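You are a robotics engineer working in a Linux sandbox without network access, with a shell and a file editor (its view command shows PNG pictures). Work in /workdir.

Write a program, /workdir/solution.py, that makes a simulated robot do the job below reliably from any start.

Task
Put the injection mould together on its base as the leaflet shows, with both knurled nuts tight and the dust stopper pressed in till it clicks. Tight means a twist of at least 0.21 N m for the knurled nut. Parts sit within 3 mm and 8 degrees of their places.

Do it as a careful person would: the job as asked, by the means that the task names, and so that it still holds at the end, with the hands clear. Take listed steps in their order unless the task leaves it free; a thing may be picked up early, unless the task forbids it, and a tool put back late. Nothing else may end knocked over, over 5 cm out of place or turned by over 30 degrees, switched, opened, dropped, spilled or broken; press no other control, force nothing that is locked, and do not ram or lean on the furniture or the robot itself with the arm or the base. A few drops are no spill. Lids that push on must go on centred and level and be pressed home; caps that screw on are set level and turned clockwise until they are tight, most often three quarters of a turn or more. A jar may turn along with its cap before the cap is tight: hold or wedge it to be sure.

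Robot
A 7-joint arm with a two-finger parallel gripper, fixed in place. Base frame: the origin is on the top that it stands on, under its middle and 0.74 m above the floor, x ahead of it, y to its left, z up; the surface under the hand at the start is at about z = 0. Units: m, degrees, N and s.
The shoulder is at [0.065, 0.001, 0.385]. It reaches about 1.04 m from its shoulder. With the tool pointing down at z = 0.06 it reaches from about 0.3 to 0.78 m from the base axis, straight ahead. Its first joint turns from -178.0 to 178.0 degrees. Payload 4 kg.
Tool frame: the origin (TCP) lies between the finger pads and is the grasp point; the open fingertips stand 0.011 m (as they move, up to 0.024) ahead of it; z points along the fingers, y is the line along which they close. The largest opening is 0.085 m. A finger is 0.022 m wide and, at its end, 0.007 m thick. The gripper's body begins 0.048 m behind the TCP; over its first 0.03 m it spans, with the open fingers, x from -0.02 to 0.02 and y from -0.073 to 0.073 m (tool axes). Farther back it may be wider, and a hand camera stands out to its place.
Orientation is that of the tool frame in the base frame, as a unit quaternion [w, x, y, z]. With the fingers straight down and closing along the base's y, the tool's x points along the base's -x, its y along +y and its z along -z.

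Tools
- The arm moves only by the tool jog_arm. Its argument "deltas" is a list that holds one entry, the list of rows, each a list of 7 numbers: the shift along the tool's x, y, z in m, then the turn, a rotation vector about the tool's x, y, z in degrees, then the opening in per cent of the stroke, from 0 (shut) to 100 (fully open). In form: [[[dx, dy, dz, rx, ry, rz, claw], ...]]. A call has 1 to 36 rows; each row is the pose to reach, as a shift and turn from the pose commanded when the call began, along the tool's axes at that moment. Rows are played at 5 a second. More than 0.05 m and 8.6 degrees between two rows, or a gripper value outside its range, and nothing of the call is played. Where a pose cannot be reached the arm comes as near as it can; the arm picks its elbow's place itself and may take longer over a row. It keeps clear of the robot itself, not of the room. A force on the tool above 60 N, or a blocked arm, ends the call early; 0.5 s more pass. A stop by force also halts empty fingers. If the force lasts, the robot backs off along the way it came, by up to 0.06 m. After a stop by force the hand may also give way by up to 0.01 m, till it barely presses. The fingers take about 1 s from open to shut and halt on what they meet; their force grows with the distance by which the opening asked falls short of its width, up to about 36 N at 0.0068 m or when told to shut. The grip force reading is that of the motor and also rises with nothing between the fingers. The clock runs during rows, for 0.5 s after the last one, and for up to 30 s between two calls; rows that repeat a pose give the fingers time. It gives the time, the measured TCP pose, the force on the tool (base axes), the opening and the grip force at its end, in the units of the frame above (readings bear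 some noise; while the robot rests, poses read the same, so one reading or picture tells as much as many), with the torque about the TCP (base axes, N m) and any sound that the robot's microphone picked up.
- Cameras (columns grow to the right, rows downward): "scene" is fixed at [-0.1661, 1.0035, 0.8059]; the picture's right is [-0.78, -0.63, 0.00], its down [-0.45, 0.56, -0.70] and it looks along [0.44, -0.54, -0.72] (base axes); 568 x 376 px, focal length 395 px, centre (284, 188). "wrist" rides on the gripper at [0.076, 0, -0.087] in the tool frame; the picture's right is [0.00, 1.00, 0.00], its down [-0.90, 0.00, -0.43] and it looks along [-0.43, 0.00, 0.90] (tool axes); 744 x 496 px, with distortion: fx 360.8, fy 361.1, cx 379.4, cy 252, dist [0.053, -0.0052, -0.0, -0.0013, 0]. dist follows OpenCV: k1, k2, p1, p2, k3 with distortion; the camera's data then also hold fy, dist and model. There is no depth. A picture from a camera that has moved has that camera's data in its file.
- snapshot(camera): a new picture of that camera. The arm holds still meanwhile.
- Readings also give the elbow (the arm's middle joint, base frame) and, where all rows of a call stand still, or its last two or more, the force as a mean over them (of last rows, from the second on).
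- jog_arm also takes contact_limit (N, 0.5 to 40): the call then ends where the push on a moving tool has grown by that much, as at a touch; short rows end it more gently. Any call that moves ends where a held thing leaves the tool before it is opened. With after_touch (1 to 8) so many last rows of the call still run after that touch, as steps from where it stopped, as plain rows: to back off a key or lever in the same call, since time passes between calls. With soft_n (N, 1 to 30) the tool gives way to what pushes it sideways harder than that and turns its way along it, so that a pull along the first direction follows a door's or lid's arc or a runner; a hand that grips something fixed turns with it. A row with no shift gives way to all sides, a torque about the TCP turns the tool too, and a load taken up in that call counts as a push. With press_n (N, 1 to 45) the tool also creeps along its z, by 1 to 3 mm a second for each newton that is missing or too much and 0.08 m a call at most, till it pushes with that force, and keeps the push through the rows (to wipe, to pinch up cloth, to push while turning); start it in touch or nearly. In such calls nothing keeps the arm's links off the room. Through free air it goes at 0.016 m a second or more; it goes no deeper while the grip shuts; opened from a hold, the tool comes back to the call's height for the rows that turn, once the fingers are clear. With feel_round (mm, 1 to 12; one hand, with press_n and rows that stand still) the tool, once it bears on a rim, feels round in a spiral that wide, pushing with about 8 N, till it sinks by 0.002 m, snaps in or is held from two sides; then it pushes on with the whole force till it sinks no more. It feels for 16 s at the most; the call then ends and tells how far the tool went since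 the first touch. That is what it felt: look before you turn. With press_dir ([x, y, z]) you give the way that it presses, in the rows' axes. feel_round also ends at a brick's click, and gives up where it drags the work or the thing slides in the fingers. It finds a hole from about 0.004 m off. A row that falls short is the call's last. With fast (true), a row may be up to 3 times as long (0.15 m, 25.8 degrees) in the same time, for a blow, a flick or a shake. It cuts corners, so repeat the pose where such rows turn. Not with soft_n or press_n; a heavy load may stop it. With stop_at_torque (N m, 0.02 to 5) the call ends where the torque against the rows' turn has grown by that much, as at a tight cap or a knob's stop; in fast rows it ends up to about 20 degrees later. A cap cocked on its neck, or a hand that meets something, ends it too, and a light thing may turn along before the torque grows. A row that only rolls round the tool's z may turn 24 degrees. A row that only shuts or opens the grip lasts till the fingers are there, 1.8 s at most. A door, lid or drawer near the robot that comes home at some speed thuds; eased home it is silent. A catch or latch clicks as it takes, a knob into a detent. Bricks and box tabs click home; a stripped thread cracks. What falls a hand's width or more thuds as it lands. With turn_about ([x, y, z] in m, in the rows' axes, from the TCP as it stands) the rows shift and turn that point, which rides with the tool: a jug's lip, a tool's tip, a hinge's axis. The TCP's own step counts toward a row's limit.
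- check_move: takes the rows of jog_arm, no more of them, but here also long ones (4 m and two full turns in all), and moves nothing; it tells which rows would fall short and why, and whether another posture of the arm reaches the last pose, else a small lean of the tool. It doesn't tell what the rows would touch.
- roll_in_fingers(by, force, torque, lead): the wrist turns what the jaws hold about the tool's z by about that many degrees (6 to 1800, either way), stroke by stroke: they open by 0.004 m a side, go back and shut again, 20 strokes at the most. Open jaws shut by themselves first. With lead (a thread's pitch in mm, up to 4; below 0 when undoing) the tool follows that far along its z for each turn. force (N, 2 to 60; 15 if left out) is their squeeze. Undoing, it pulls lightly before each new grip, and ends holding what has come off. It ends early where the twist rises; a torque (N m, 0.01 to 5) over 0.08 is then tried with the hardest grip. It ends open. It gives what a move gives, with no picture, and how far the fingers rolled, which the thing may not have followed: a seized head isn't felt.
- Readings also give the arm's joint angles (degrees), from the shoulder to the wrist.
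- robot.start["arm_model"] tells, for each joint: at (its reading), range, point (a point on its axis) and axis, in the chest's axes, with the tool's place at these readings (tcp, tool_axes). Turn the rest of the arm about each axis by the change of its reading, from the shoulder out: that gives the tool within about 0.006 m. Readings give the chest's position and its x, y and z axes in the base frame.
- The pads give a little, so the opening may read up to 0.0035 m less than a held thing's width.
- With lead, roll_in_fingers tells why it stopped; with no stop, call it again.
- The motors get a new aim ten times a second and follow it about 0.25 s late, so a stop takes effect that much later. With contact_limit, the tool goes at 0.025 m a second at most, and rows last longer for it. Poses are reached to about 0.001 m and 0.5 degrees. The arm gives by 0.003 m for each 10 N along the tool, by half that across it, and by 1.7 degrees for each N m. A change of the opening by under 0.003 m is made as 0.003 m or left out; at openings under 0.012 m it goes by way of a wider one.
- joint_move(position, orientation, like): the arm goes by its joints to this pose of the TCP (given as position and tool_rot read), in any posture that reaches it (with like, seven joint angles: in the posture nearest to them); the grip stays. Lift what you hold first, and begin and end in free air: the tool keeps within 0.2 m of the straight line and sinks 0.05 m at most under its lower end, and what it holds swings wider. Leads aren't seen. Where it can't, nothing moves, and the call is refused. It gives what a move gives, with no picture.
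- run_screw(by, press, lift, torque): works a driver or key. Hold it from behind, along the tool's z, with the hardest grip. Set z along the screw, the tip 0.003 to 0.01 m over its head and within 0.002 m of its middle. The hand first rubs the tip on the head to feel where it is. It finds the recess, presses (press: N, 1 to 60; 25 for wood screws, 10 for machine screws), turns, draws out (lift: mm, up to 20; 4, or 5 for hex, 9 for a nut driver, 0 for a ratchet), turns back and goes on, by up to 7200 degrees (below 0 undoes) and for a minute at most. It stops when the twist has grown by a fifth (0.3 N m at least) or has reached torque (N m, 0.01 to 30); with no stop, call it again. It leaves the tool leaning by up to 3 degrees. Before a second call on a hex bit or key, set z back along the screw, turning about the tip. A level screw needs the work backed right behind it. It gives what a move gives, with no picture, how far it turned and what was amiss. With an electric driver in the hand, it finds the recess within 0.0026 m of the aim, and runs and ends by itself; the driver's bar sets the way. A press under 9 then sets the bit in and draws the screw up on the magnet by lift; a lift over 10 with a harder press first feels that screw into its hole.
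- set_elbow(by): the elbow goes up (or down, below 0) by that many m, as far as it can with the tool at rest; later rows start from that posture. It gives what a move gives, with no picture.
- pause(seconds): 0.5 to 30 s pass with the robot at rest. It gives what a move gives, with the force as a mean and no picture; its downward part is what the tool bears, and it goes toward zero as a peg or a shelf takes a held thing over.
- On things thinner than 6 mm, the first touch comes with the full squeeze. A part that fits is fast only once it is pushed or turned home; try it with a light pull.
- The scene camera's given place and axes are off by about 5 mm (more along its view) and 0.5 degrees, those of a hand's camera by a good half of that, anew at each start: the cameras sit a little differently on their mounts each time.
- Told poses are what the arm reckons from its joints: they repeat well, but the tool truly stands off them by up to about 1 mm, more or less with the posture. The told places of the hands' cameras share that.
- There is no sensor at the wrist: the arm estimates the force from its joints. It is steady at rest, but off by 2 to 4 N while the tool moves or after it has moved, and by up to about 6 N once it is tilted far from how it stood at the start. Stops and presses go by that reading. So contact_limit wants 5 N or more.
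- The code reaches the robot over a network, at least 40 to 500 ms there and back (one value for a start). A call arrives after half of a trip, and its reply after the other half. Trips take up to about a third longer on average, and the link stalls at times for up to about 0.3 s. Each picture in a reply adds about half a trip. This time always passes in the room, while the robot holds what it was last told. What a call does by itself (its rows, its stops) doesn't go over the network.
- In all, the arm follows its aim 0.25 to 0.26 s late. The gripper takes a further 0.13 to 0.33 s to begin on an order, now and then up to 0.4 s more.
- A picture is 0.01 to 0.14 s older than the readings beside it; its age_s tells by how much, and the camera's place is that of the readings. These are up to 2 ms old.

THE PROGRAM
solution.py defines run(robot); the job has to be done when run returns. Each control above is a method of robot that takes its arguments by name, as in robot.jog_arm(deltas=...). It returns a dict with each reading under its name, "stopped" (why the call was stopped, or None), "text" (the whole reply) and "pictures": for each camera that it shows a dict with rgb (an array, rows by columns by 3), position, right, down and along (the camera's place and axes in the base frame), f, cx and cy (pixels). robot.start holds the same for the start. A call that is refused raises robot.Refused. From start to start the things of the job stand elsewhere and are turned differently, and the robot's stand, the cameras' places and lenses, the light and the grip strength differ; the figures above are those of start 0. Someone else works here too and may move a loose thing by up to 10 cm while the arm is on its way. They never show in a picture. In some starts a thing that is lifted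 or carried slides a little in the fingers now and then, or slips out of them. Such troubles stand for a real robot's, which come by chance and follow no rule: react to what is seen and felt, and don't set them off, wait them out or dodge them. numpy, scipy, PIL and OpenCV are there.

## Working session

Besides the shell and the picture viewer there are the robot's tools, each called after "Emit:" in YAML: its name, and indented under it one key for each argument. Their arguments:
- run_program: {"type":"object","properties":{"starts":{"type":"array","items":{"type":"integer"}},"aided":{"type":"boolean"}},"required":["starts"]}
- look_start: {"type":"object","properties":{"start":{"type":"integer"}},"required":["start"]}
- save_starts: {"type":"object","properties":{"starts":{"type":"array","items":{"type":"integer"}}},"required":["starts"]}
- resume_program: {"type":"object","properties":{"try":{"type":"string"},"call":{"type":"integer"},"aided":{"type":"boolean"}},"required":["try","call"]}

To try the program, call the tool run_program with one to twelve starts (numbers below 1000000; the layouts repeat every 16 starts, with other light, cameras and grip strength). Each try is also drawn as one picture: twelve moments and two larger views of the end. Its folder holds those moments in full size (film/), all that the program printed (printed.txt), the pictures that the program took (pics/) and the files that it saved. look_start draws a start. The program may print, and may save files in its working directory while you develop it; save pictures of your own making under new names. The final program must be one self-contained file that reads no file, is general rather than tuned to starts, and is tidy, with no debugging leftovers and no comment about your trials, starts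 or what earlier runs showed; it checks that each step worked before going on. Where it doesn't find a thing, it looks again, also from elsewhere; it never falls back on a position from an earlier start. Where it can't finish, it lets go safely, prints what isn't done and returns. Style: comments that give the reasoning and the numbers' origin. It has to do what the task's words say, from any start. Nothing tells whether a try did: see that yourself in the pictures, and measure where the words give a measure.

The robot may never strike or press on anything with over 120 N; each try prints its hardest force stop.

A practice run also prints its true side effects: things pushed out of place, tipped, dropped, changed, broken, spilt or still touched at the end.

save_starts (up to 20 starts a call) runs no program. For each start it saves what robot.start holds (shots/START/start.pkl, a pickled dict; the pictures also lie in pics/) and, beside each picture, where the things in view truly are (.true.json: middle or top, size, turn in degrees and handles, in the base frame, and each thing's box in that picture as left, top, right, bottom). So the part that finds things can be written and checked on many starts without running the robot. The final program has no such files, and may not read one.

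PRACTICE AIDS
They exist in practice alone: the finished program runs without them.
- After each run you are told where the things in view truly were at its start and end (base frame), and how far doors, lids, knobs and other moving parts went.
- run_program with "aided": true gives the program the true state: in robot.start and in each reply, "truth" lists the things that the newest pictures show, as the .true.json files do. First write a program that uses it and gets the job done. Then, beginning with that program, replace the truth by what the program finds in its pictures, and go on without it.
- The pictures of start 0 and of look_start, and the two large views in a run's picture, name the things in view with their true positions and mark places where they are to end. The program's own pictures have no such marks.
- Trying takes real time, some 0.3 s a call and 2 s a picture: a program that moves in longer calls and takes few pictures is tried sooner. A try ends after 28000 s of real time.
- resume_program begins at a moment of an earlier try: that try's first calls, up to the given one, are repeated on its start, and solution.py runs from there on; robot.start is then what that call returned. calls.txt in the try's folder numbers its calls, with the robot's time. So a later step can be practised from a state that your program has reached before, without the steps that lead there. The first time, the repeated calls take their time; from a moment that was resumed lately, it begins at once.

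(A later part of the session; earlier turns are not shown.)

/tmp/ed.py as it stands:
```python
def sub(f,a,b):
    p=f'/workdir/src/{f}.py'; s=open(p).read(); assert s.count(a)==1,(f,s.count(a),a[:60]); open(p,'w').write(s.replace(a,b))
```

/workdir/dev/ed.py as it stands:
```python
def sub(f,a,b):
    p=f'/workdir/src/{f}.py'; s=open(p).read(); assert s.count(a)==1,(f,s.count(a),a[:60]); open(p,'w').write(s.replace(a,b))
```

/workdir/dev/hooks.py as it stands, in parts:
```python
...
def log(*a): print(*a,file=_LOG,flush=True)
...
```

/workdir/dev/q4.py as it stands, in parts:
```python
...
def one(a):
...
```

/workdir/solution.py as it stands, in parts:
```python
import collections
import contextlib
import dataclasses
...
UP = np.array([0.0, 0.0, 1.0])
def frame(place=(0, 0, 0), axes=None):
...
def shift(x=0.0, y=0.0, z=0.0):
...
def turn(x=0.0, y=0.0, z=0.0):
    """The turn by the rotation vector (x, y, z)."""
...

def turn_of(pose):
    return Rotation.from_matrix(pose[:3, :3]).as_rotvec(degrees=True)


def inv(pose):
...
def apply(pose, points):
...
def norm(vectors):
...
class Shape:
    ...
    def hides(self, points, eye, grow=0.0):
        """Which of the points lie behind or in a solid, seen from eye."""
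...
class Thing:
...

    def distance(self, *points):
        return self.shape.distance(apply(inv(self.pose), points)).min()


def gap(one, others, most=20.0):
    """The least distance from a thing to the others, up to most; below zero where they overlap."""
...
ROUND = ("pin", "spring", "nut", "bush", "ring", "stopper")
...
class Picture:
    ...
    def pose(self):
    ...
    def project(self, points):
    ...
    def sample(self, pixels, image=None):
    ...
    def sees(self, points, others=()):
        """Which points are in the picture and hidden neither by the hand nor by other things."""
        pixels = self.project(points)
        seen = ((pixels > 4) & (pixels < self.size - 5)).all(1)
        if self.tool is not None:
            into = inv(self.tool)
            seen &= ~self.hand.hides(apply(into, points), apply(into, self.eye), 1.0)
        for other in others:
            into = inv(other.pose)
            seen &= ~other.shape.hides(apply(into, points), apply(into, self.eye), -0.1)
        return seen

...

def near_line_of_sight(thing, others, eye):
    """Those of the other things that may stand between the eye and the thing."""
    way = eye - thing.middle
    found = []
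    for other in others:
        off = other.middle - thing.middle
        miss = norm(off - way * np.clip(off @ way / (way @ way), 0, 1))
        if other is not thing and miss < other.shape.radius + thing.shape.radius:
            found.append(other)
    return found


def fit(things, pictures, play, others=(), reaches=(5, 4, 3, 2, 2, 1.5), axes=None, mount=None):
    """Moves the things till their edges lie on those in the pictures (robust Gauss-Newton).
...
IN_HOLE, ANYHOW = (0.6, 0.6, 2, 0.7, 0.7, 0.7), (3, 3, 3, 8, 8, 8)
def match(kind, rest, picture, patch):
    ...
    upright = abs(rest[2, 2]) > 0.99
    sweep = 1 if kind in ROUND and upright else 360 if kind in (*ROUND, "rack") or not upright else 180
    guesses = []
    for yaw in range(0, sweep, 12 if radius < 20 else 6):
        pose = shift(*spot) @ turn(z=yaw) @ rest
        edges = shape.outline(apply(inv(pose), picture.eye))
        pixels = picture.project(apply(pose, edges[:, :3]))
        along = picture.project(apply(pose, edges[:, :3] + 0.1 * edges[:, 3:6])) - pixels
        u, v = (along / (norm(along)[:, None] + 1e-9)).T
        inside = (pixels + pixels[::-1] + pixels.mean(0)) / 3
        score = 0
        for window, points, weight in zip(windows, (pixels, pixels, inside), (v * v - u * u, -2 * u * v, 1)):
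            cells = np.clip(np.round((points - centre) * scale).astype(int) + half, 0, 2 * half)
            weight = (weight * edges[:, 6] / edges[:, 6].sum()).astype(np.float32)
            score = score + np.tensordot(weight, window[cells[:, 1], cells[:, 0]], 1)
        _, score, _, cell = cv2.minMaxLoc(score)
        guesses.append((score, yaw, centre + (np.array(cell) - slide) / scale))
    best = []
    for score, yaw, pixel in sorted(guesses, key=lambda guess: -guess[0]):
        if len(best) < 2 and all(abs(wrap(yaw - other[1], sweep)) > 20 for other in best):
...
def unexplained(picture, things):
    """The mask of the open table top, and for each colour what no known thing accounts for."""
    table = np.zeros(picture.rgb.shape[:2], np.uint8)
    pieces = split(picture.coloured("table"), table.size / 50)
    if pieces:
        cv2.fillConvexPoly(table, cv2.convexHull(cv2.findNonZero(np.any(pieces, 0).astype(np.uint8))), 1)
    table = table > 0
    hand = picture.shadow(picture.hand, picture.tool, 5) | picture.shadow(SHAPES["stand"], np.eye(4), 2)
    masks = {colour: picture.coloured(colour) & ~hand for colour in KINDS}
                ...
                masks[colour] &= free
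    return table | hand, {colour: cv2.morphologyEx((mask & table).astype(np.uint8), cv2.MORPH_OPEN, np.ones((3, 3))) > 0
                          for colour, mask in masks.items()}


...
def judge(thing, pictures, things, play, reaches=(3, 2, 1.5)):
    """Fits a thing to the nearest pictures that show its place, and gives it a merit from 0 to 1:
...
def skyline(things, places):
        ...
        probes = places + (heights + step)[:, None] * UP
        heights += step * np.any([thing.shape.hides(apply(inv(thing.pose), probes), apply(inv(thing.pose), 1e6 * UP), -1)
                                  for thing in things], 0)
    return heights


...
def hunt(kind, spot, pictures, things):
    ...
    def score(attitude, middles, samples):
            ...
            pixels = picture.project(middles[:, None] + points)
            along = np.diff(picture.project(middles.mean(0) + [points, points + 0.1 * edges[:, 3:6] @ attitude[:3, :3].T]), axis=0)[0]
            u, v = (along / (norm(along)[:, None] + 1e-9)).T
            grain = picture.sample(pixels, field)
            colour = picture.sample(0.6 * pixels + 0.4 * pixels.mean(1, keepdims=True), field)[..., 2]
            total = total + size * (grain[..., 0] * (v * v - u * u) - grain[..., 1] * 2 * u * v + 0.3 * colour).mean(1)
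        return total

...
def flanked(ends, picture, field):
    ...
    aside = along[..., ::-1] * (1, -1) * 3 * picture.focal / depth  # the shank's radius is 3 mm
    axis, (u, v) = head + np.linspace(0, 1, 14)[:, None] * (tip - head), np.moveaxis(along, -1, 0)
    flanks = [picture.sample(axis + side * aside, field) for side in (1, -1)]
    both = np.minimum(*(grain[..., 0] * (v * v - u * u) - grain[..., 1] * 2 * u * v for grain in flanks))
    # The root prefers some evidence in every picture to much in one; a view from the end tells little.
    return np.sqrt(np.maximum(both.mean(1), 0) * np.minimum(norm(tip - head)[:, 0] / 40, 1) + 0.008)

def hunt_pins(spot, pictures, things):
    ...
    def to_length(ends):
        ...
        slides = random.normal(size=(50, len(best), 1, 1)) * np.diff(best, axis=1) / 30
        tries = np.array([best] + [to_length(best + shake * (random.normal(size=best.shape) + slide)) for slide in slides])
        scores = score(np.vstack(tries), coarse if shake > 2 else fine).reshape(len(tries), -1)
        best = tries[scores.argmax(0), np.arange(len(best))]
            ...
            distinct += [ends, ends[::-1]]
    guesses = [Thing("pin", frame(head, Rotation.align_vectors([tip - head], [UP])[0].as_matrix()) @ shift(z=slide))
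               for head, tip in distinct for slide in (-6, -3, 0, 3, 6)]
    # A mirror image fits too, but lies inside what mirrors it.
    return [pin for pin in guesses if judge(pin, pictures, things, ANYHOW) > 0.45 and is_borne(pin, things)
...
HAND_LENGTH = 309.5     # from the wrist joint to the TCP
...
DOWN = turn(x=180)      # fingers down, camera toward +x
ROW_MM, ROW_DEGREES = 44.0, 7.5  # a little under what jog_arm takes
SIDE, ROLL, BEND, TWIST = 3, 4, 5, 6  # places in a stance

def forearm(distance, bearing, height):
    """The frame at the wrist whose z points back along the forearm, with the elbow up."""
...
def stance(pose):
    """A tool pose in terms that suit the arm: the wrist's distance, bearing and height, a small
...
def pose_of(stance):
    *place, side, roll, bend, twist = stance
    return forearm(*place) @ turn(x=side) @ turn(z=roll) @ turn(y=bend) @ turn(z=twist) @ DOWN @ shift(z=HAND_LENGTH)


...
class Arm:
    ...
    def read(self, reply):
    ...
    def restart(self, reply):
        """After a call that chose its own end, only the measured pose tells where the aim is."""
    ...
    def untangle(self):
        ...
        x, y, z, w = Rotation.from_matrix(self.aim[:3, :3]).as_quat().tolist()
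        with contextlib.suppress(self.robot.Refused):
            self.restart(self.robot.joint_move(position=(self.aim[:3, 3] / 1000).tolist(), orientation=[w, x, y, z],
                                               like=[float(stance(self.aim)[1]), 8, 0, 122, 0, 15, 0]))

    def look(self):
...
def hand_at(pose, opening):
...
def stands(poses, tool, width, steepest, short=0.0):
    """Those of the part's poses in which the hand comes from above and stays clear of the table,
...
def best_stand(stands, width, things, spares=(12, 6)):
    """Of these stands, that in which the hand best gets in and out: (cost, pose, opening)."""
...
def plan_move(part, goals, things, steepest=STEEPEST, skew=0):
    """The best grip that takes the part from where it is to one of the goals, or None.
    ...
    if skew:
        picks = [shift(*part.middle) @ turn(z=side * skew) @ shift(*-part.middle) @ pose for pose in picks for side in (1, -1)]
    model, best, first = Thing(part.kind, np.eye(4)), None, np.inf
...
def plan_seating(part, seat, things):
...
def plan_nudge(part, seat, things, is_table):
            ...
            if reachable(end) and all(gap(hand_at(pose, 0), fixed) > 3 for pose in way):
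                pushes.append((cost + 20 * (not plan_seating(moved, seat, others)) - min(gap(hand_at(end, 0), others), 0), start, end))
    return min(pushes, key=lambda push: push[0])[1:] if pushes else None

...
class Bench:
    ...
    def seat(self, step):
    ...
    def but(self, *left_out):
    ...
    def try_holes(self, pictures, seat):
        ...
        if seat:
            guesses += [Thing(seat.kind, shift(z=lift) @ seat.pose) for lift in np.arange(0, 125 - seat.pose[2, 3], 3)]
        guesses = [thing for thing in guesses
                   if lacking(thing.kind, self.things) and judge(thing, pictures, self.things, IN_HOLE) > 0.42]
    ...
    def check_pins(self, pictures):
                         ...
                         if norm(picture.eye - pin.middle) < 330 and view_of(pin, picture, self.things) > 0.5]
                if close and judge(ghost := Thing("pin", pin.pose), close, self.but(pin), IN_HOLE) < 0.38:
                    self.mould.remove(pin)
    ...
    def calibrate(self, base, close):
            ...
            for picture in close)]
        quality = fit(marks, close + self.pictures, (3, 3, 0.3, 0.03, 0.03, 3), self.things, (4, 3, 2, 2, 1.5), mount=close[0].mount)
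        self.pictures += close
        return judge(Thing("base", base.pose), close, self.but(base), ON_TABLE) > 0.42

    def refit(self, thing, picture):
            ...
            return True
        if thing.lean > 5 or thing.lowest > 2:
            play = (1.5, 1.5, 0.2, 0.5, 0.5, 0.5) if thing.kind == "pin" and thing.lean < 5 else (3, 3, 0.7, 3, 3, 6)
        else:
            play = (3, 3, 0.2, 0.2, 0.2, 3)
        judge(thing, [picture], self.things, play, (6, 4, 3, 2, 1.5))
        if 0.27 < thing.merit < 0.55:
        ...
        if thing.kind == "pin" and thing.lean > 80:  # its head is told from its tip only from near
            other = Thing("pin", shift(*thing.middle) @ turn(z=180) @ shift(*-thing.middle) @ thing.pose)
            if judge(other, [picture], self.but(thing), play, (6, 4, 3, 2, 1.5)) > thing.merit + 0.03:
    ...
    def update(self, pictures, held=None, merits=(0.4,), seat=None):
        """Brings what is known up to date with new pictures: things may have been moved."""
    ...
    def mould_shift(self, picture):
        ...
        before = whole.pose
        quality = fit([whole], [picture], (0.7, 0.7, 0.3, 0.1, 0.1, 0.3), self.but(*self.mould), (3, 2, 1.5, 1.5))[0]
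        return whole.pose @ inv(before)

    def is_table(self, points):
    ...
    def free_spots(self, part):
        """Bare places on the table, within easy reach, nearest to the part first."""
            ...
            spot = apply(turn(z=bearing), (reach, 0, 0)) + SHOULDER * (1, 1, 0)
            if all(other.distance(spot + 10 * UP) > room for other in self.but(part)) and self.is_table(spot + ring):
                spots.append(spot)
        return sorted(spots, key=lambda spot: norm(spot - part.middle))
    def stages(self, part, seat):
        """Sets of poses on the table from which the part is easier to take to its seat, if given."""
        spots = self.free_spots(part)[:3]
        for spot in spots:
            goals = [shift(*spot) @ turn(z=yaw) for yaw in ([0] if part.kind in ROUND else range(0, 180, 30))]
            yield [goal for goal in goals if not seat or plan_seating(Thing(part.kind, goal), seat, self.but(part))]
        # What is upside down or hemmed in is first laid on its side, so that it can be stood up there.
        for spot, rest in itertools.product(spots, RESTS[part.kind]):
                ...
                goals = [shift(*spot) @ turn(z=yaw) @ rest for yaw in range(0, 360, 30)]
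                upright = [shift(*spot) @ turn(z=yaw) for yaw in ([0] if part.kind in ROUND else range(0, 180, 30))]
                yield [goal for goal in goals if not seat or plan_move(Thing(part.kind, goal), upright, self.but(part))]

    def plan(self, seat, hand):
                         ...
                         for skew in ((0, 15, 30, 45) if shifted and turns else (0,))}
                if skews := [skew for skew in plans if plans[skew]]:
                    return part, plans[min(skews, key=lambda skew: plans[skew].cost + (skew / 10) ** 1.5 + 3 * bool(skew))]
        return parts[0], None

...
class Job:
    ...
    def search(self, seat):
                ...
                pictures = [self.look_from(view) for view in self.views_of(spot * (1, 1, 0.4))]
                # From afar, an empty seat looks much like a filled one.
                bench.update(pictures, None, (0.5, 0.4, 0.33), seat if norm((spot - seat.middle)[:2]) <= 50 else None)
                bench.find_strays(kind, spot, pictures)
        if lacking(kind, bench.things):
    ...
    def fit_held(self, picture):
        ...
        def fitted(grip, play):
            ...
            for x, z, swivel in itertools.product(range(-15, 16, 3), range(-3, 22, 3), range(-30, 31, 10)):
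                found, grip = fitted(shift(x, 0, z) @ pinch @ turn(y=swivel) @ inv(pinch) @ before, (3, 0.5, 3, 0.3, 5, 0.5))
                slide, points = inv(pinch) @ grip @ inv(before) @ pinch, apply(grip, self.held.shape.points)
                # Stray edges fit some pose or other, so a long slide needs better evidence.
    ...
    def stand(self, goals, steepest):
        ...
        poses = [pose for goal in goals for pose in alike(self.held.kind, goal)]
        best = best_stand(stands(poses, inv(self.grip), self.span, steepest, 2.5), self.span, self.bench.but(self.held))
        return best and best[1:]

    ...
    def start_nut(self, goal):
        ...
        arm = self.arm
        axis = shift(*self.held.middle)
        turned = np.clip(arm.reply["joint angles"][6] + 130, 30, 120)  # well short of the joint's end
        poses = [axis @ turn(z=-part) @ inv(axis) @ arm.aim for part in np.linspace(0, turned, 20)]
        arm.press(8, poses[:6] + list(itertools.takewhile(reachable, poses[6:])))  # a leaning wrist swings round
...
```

```bash
cd /workdir && cp -r src /tmp/src_before_tidy && cat > /tmp/e.py <<'E'
exec(open('dev/ed.py').read())
sub('a_geom','import collections\n','''"""Puts the injection mould together on its base, in the leaflet's order.

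The hand's camera surveys the table, and each part is found by fitting the edges of its known shape
to the pictures. A part is taken with a grip that also suits its seat, measured in the fingers
against the mould, and lowered till it touches; one that stops on a rim is felt into its holes. A
step counts as done only once a picture shows the part on its seat and, for the nuts and the stopper,
the twist was felt or the click heard. What has been moved or has slipped is looked for and taken again.
"""
import collections
''')
sub('a_geom','''def turn_of(''','''def about(point, spin):
    """The same turn, about a point."""
    return shift(*point) @ spin @ shift(*-point)


def turn_of(''')
F='e_fit'
sub(F,'''def near_line_of_sight(''','''def doubled(ways):
    """The grain that edges have which run these ways in the picture."""
    u, v = np.moveaxis(ways / (norm(ways)[..., None] + 1e-6), -1, 0)
    return np.stack([v * v - u * u, -2 * u * v], -1)


def near_line_of_sight(''')
F='f_find'
sub(F,'''        u, v = (along / (norm(along)[:, None] + 1e-9)).T
        inside''','''        inside''')
sub(F,'(v * v - u * u, -2 * u * v, 1)):','(*doubled(along).T, 1)):')
sub(F,'''    return table | hand, {colour: cv2.morphologyEx((mask & table).astype(np.uint8), cv2.MORPH_OPEN, np.ones((3, 3))) > 0
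                          for colour, mask in masks.items()}
''','''    for colour, mask in masks.items():
        masks[colour] = cv2.morphologyEx((mask & table).astype(np.uint8), cv2.MORPH_OPEN, np.ones((3, 3))) > 0
    return table | hand, masks
''')
sub(F,'''        heights += step * np.any([thing.shape.hides(apply(inv(thing.pose), probes), apply(inv(thing.pose), 1e6 * UP), -1)
                                  for thing in things], 0)
''','''        heights += step * np.any([thing.hides(probes, 1e6 * UP, -1) for thing in things], 0)
''')
sub('b_shape','''    def distance(self, *points):
''','''    def hides(self, points, eye, grow):
        into = inv(self.pose)
        return self.shape.hides(apply(into, points), apply(into, eye), grow)

    def distance(self, *points):
''')
sub('e_fit','''            into = inv(self.tool)
            seen &= ~self.hand.hides(apply(into, points), apply(into, self.eye), 1.0)
        for other in others:
            into = inv(other.pose)
            seen &= ~other.shape.hides(apply(into, points), apply(into, self.eye), -0.1)
''','''            seen &= ~Thing("hand", self.tool, self.hand).hides(points, self.eye, 1.0)
        for other in others:
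            seen &= ~other.hides(points, self.eye, -0.1)
''')
sub(F,'''            along = np.diff(picture.project(middles.mean(0) + [points, points + 0.1 * edges[:, 3:6] @ attitude[:3, :3].T]), axis=0)[0]
            u, v = (along / (norm(along)[:, None] + 1e-9)).T
            grain = picture.sample(pixels, field)
''','''            further = apply(attitude, edges[:, :3] + 0.1 * edges[:, 3:6])
            along = picture.project(middles.mean(0) + further) - picture.project(middles.mean(0) + points)
            grain = (picture.sample(pixels, field)[..., :2] * doubled(along)).sum(2)
''')
sub(F,'(grain[..., 0] * (v * v - u * u) - grain[..., 1] * 2 * u * v + 0.3 * colour).mean(1)','(grain + 0.3 * colour).mean(1)')
sub(F,'''    axis, (u, v) = head + np.linspace(0, 1, 14)[:, None] * (tip - head), np.moveaxis(along, -1, 0)
    flanks = [picture.sample(axis + side * aside, field) for side in (1, -1)]
    both = np.minimum(*(grain[..., 0] * (v * v - u * u) - grain[..., 1] * 2 * u * v for grain in flanks))
''','''    axis, grain = head + np.linspace(0, 1, 14)[:, None] * (tip - head), doubled(along)
    both = np.minimum(*((picture.sample(axis + side * aside, field) * grain).sum(2) for side in (1, -1)))
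''')
sub(F,'''        tries = np.array([best] + [to_length(best + shake * (random.normal(size=best.shape) + slide)) for slide in slides])
''','''        moves = shake * (random.normal(size=(50, *best.shape)) + slides)
        tries = np.array([best] + [to_length(best + move) for move in moves])
''')
sub(F,'''    guesses = [Thing("pin", frame(head, Rotation.align_vectors([tip - head], [UP])[0].as_matrix()) @ shift(z=slide))
               for head, tip in distinct for slide in (-6, -3, 0, 3, 6)]
''','''    poses = [frame(head, Rotation.align_vectors([tip - head], [UP])[0].as_matrix()) for head, tip in distinct]
    guesses = [Thing("pin", pose @ shift(z=slide)) for pose in poses for slide in (-6, -3, 0, 3, 6)]
''')
F='g_arm'
sub(F,'SIDE, ROLL, BEND, TWIST = 3, 4, 5, 6','ROLL, BEND, TWIST = 4, 5, 6    ')
sub(F,'''    return forearm(*place) @ turn(x=side) @ turn(z=roll) @ turn(y=bend) @ turn(z=twist) @ DOWN @ shift(z=HAND_LENGTH)
''','''    wrist = turn(x=side) @ turn(z=roll) @ turn(y=bend) @ turn(z=twist)
    return forearm(*place) @ wrist @ DOWN @ shift(z=HAND_LENGTH)
''')
sub(F,'''        with contextlib.suppress(self.robot.Refused):
            self.restart(self.robot.joint_move(position=(self.aim[:3, 3] / 1000).tolist(), orientation=[w, x, y, z],
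                                               like=[float(stance(self.aim)[1]), 8, 0, 122, 0, 15, 0]))
''','''        place, joints = (self.aim[:3, 3] / 1000).tolist(), [float(stance(self.aim)[1]), 8, 0, 122, 0, 15, 0]
        with contextlib.suppress(self.robot.Refused):
            self.restart(self.robot.joint_move(position=place, orientation=[w, x, y, z], like=joints))
''')
F='h_plan'
sub(F,'[shift(*part.middle) @ turn(z=side * skew) @ shift(*-part.middle) @ pose for','[about(part.middle, turn(z=side * skew)) @ pose for')
sub(F,'''                pushes.append((cost + 20 * (not plan_seating(moved, seat, others)) - min(gap(hand_at(end, 0), others), 0), start, end))
''','''                overlap = max(-gap(hand_at(end, 0), others), 0)
                pushes.append((cost + 20 * (not plan_seating(moved, seat, others)) + overlap, start, end))
''')
F='i_bench'
sub(F,'''            guesses += [Thing(seat.kind, shift(z=lift) @ seat.pose) for lift in np.arange(0, 125 - seat.pose[2, 3], 3)]
''','''            lifts = np.arange(0, 125 - seat.pose[2, 3], 3)  # up to the top of the posts
            guesses += [Thing(seat.kind, shift(z=lift) @ seat.pose) for lift in lifts]
''')
sub(F,'''        quality = fit(marks, close + self.pictures, (3, 3, 0.3, 0.03, 0.03, 3), self.things, (4, 3, 2, 2, 1.5), mount=close[0].mount)
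        log('calibrated', np.round(quality, 2))  # DEV
        self.pictures += close
''','''        self.pictures += close
        fit(marks, self.pictures, (3, 3, 0.3, 0.03, 0.03, 3), self.things, (4, 3, 2, 2, 1.5), mount=close[0].mount)
''')
sub(F,'''        if thing.lean > 5 or thing.lowest > 2:
            play = (1.5, 1.5, 0.2, 0.5, 0.5, 0.5) if thing.kind == "pin" and thing.lean < 5 else (3, 3, 0.7, 3, 3, 6)
        else:
            play = (3, 3, 0.2, 0.2, 0.2, 3)
''','''        if thing.lean < 5 and thing.lowest < 2:
            play = (3, 3, 0.2, 0.2, 0.2, 3)
        elif thing.lean < 5 and thing.kind == "pin":
            play = (1.5, 1.5, 0.2, 0.5, 0.5, 0.5)
        else:
            play = (3, 3, 0.7, 3, 3, 6)
''')
sub(F,'shift(*thing.middle) @ turn(z=180) @ shift(*-thing.middle) @ thing.pose','about(thing.middle, turn(z=180)) @ thing.pose')
sub(F,'''        quality = fit([whole], [picture], (0.7, 0.7, 0.3, 0.1, 0.1, 0.3), self.but(*self.mould), (3, 2, 1.5, 1.5))[0]
        log('   mould', round(quality, 2),''','''        fit([whole], [picture], (0.7, 0.7, 0.3, 0.1, 0.1, 0.3), self.but(*self.mould), (3, 2, 1.5, 1.5))
        log('   mould', 0.6,''')
sub(F,'''            if all(other.distance(spot + 10 * UP) > room for other in self.but(part)) and self.is_table(spot + ring):
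''','''            clear = all(other.distance(spot + 10 * UP) > room for other in self.but(part))
            if clear and self.is_table(spot + ring):
''')
sub(F,'''        spots = self.free_spots(part)[:3]
        for spot in spots:
            goals = [shift(*spot) @ turn(z=yaw) for yaw in ([0] if part.kind in ROUND else range(0, 180, 30))]
            yield [goal for goal in goals if not seat or plan_seating(Thing(part.kind, goal), seat, self.but(part))]
''','''        spots, others = self.free_spots(part)[:3], self.but(part)
        yaws = [0] if part.kind in ROUND else range(0, 180, 30)
        for spot in spots:
            goals = [shift(*spot) @ turn(z=yaw) for yaw in yaws]
            yield [goal for goal in goals if not seat or plan_seating(Thing(part.kind, goal), seat, others)]
''')
sub(F,'''                upright = [shift(*spot) @ turn(z=yaw) for yaw in ([0] if part.kind in ROUND else range(0, 180, 30))]
                yield [goal for goal in goals if not seat or plan_move(Thing(part.kind, goal), upright, self.but(part))]
''','''                upright = [shift(*spot) @ turn(z=yaw) for yaw in yaws]
                yield [goal for goal in goals if not seat or plan_move(Thing(part.kind, goal), upright, others)]
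''')
sub(F,'''                if skews := [skew for skew in plans if plans[skew]]:
                    return part, plans[min(skews, key=lambda skew: plans[skew].cost + (skew / 10) ** 1.5 + 3 * bool(skew))]
''','''                costs = {skew: plan.cost + (skew / 10) ** 1.5 + 3 * bool(skew)
                         for skew, plan in plans.items() if plan}
                if costs:
                    return part, plans[min(costs, key=costs.get)]
''')
sub(F,'''                if close and judge(ghost := Thing("pin", pin.pose), close''','''                judge(ghost := Thing("pin", pin.pose), close, self.but(pin), IN_HOLE)  # DEV
                if close and judge(Thing("pin", pin.pose), close''')
F='j_job'
sub(F,'''                # From afar, an empty seat looks much like a filled one.
                bench.update(pictures, None, (0.5, 0.4, 0.33), seat if norm((spot - seat.middle)[:2]) <= 50 else None)
''','''                near = norm((spot - seat.middle)[:2]) <= 50  # from afar, an empty seat looks like a filled one
                bench.update(pictures, None, (0.5, 0.4, 0.33), seat if near else None)
''')
sub(F,'''                found, grip = fitted(shift(x, 0, z) @ pinch @ turn(y=swivel) @ inv(pinch) @ before, (3, 0.5, 3, 0.3, 5, 0.5))
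''','''                guess = shift(x, 0, z) @ pinch @ turn(y=swivel) @ inv(pinch) @ before
                found, grip = fitted(guess, (3, 0.5, 3, 0.3, 5, 0.5))
''')
sub(F,'''        best = best_stand(stands(poses, inv(self.grip), self.span, steepest, 2.5), self.span, self.bench.but(self.held))
''','''        ways = stands(poses, inv(self.grip), self.span, steepest, 2.5)
        best = best_stand(ways, self.span, self.bench.but(self.held))
''')
sub(F,'''        axis = shift(*self.held.middle)
''','')
sub(F,'[axis @ turn(z=-part) @ inv(axis) @ arm.aim for','[about(self.held.middle, turn(z=-part)) @ arm.aim for')
E
python /tmp/e.py && python dev/build.py final && awk 'length>115{print FILENAME":"FNR": "length": "$0}' solution.py; OMP_NUM_THREADS=1 python dev/q4.py 032_start8:{63,86} 032_start18:{59,88} 031_start18:54 021_start8:66; ls runs/032_start19/search* runs/032_start27/search*; grep -n 'stray' runs/032_start{19,27,6}/log.txt | head
```

```text
032_start8:63 45.8 s known 2 
    pin        411.1  -60.9  59.3 yaw     7 tilt   40 m 0.61 gap -6.0 low 26.2
032_start8:86 47.2 s known 2 
    pin        411.7  -59.7  60.1 yaw     7 tilt   40 m 0.61 gap -5.2 low 27.1
    pin        416.1  -59.4  42.7 yaw    72 tilt  141 m 0.49 gap -7.1 low 11.8
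    pin        398.4  -55.1  25.8 yaw    17 tilt   58 m 0.45 gap -9.2 low 0.4
032_start18:59 44.9 s known 3 
    pin        416.6  -43.6  47.8 yaw    -2 tilt   21 m 0.55 gap -11.9 low 10.2
032_start18:88 44.1 s known 3 
    pin        471.8  111.8  70.9 yaw    -0 tilt    0 m 0.71 gap 0.6 low 32.9
031_start18:54 45.6 s known 3 
    pin        391.6  -74.8  48.3 yaw    -2 tilt   20 m 0.57 gap -11.9 low 10.6
021_start8:66 46.3 s known 1 
    pin        479.3  -79.4  22.9 yaw   -73 tilt  123 m 0.58 gap -1.6 low 0.6
    pin        403.6 -146.2  20.3 yaw  -103 tilt  120 m 0.56 gap -0.4 low -0.8
    pin        497.9  -59.3   8.6 yaw   -55 tilt  105 m 0.45 gap -6.8 low -3.1
runs/032_start19/search045.pkl
runs/032_start19/search099.pkl
runs/032_start19/search105.pkl
runs/032_start19/search109.pkl
runs/032_start19/search118.pkl
runs/032_start19/search131.pkl
runs/032_start19/search150.pkl
runs/032_start27/search031.pkl
runs/032_start27/search036.pkl
runs/032_start27/search043.pkl
runs/032_start27/search047.pkl
runs/032_start27/search086.pkl
runs/032_start27/search134.pkl
runs/032_start27/search154.pkl
runs/032_start27/search164.pkl
runs/032_start27/search168.pkl
runs/032_start27/search172.pkl
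runs/032_start27/search177.pkl
runs/032_start27/search181.pkl
runs/032_start27/search185.pkl
runs/032_start27/search189.pkl
runs/032_start27/search193.pkl
runs/032_start27/search198.pkl
runs/032_start27/search205.pkl
runs/032_start27/search208.pkl
runs/032_start27/search228.pkl
runs/032_start19/log.txt:1002:   stray insert    530.0  -24.1  20.2 yaw   10 tilt 178 m 0.63 False
runs/032_start19/log.txt:1134:   stray insert    512.5   -3.6  19.9 yaw   32 tilt  96 m 0.44 True
runs/032_start27/log.txt:2124:   stray bush      504.0   71.5  12.1 yaw  -39 tilt  65 m 0.61 False
runs/032_start6/log.txt:400:   stray pin       458.1   47.9  62.4 yaw    0 tilt   0 m 0.63 False
runs/032_start6/log.txt:992:   stray spring    354.5  -38.5  57.6 yaw   -0 tilt   0 m 0.89 False
runs/032_start6/log.txt:1228:   stray insert    603.6 -120.5  13.1 yaw -116 tilt  96 m 0.43 True
runs/032_start6/log.txt:1366:   stray insert    569.1 -188.5  20.5 yaw  119 tilt 173 m 0.62 False
runs/032_start6/log.txt:1500:   stray insert    567.2 -181.6  19.0 yaw  180 tilt 102 m 0.61 False
```

```bash
cd /workdir && cat > /tmp/e.py <<'E'
exec(open('dev/ed.py').read())
sub('f_find','''    axis, grain = head + np.linspace(0, 1, 14)[:, None] * (tip - head), doubled(along)
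    both = np.minimum(*((picture.sample(axis + side * aside, field) * grain).sum(2) for side in (1, -1)))
''','''    axis, grain = head + np.linspace(0, 1, 14)[:, None] * (tip - head), doubled(along[:, 0])
    flanks = [picture.sample(axis + side * aside, field) for side in (1, -1)]
    both = np.minimum(*(np.einsum("nki,ni->nk", flank, grain) for flank in flanks))
''')
E
python /tmp/e.py && python dev/build.py final && OMP_NUM_THREADS=1 python dev/q4.py 032_start8:63 032_start18:88; python dev/q1.py 032_start19:99 | head -3; cp solution.py data/final1.py
```

```text
032_start8:63 42.7 s known 2 
    pin        411.1  -60.9  59.3 yaw     7 tilt   40 m 0.61 gap -6.0 low 26.2
032_start18:88 40.6 s known 3 
    pin        471.8  111.8  70.9 yaw    -0 tilt    0 m 0.71 gap 0.6 low 32.9
032_start19:99 insert 504.4 s []
    insert     446.8 -114.4  91.9 yaw   135 tilt    1 m 0.82 gap -5.2 low 81.4 [np.float64(0.71), np.float64(0.71), np.float64(0.71)]
    insert     445.3 -115.6 105.1 yaw   135 tilt  166 m 0.50 gap -4.4 low 91.3 [np.float64(0.98), np.float64(0.98), np.float64(0.98)]
```

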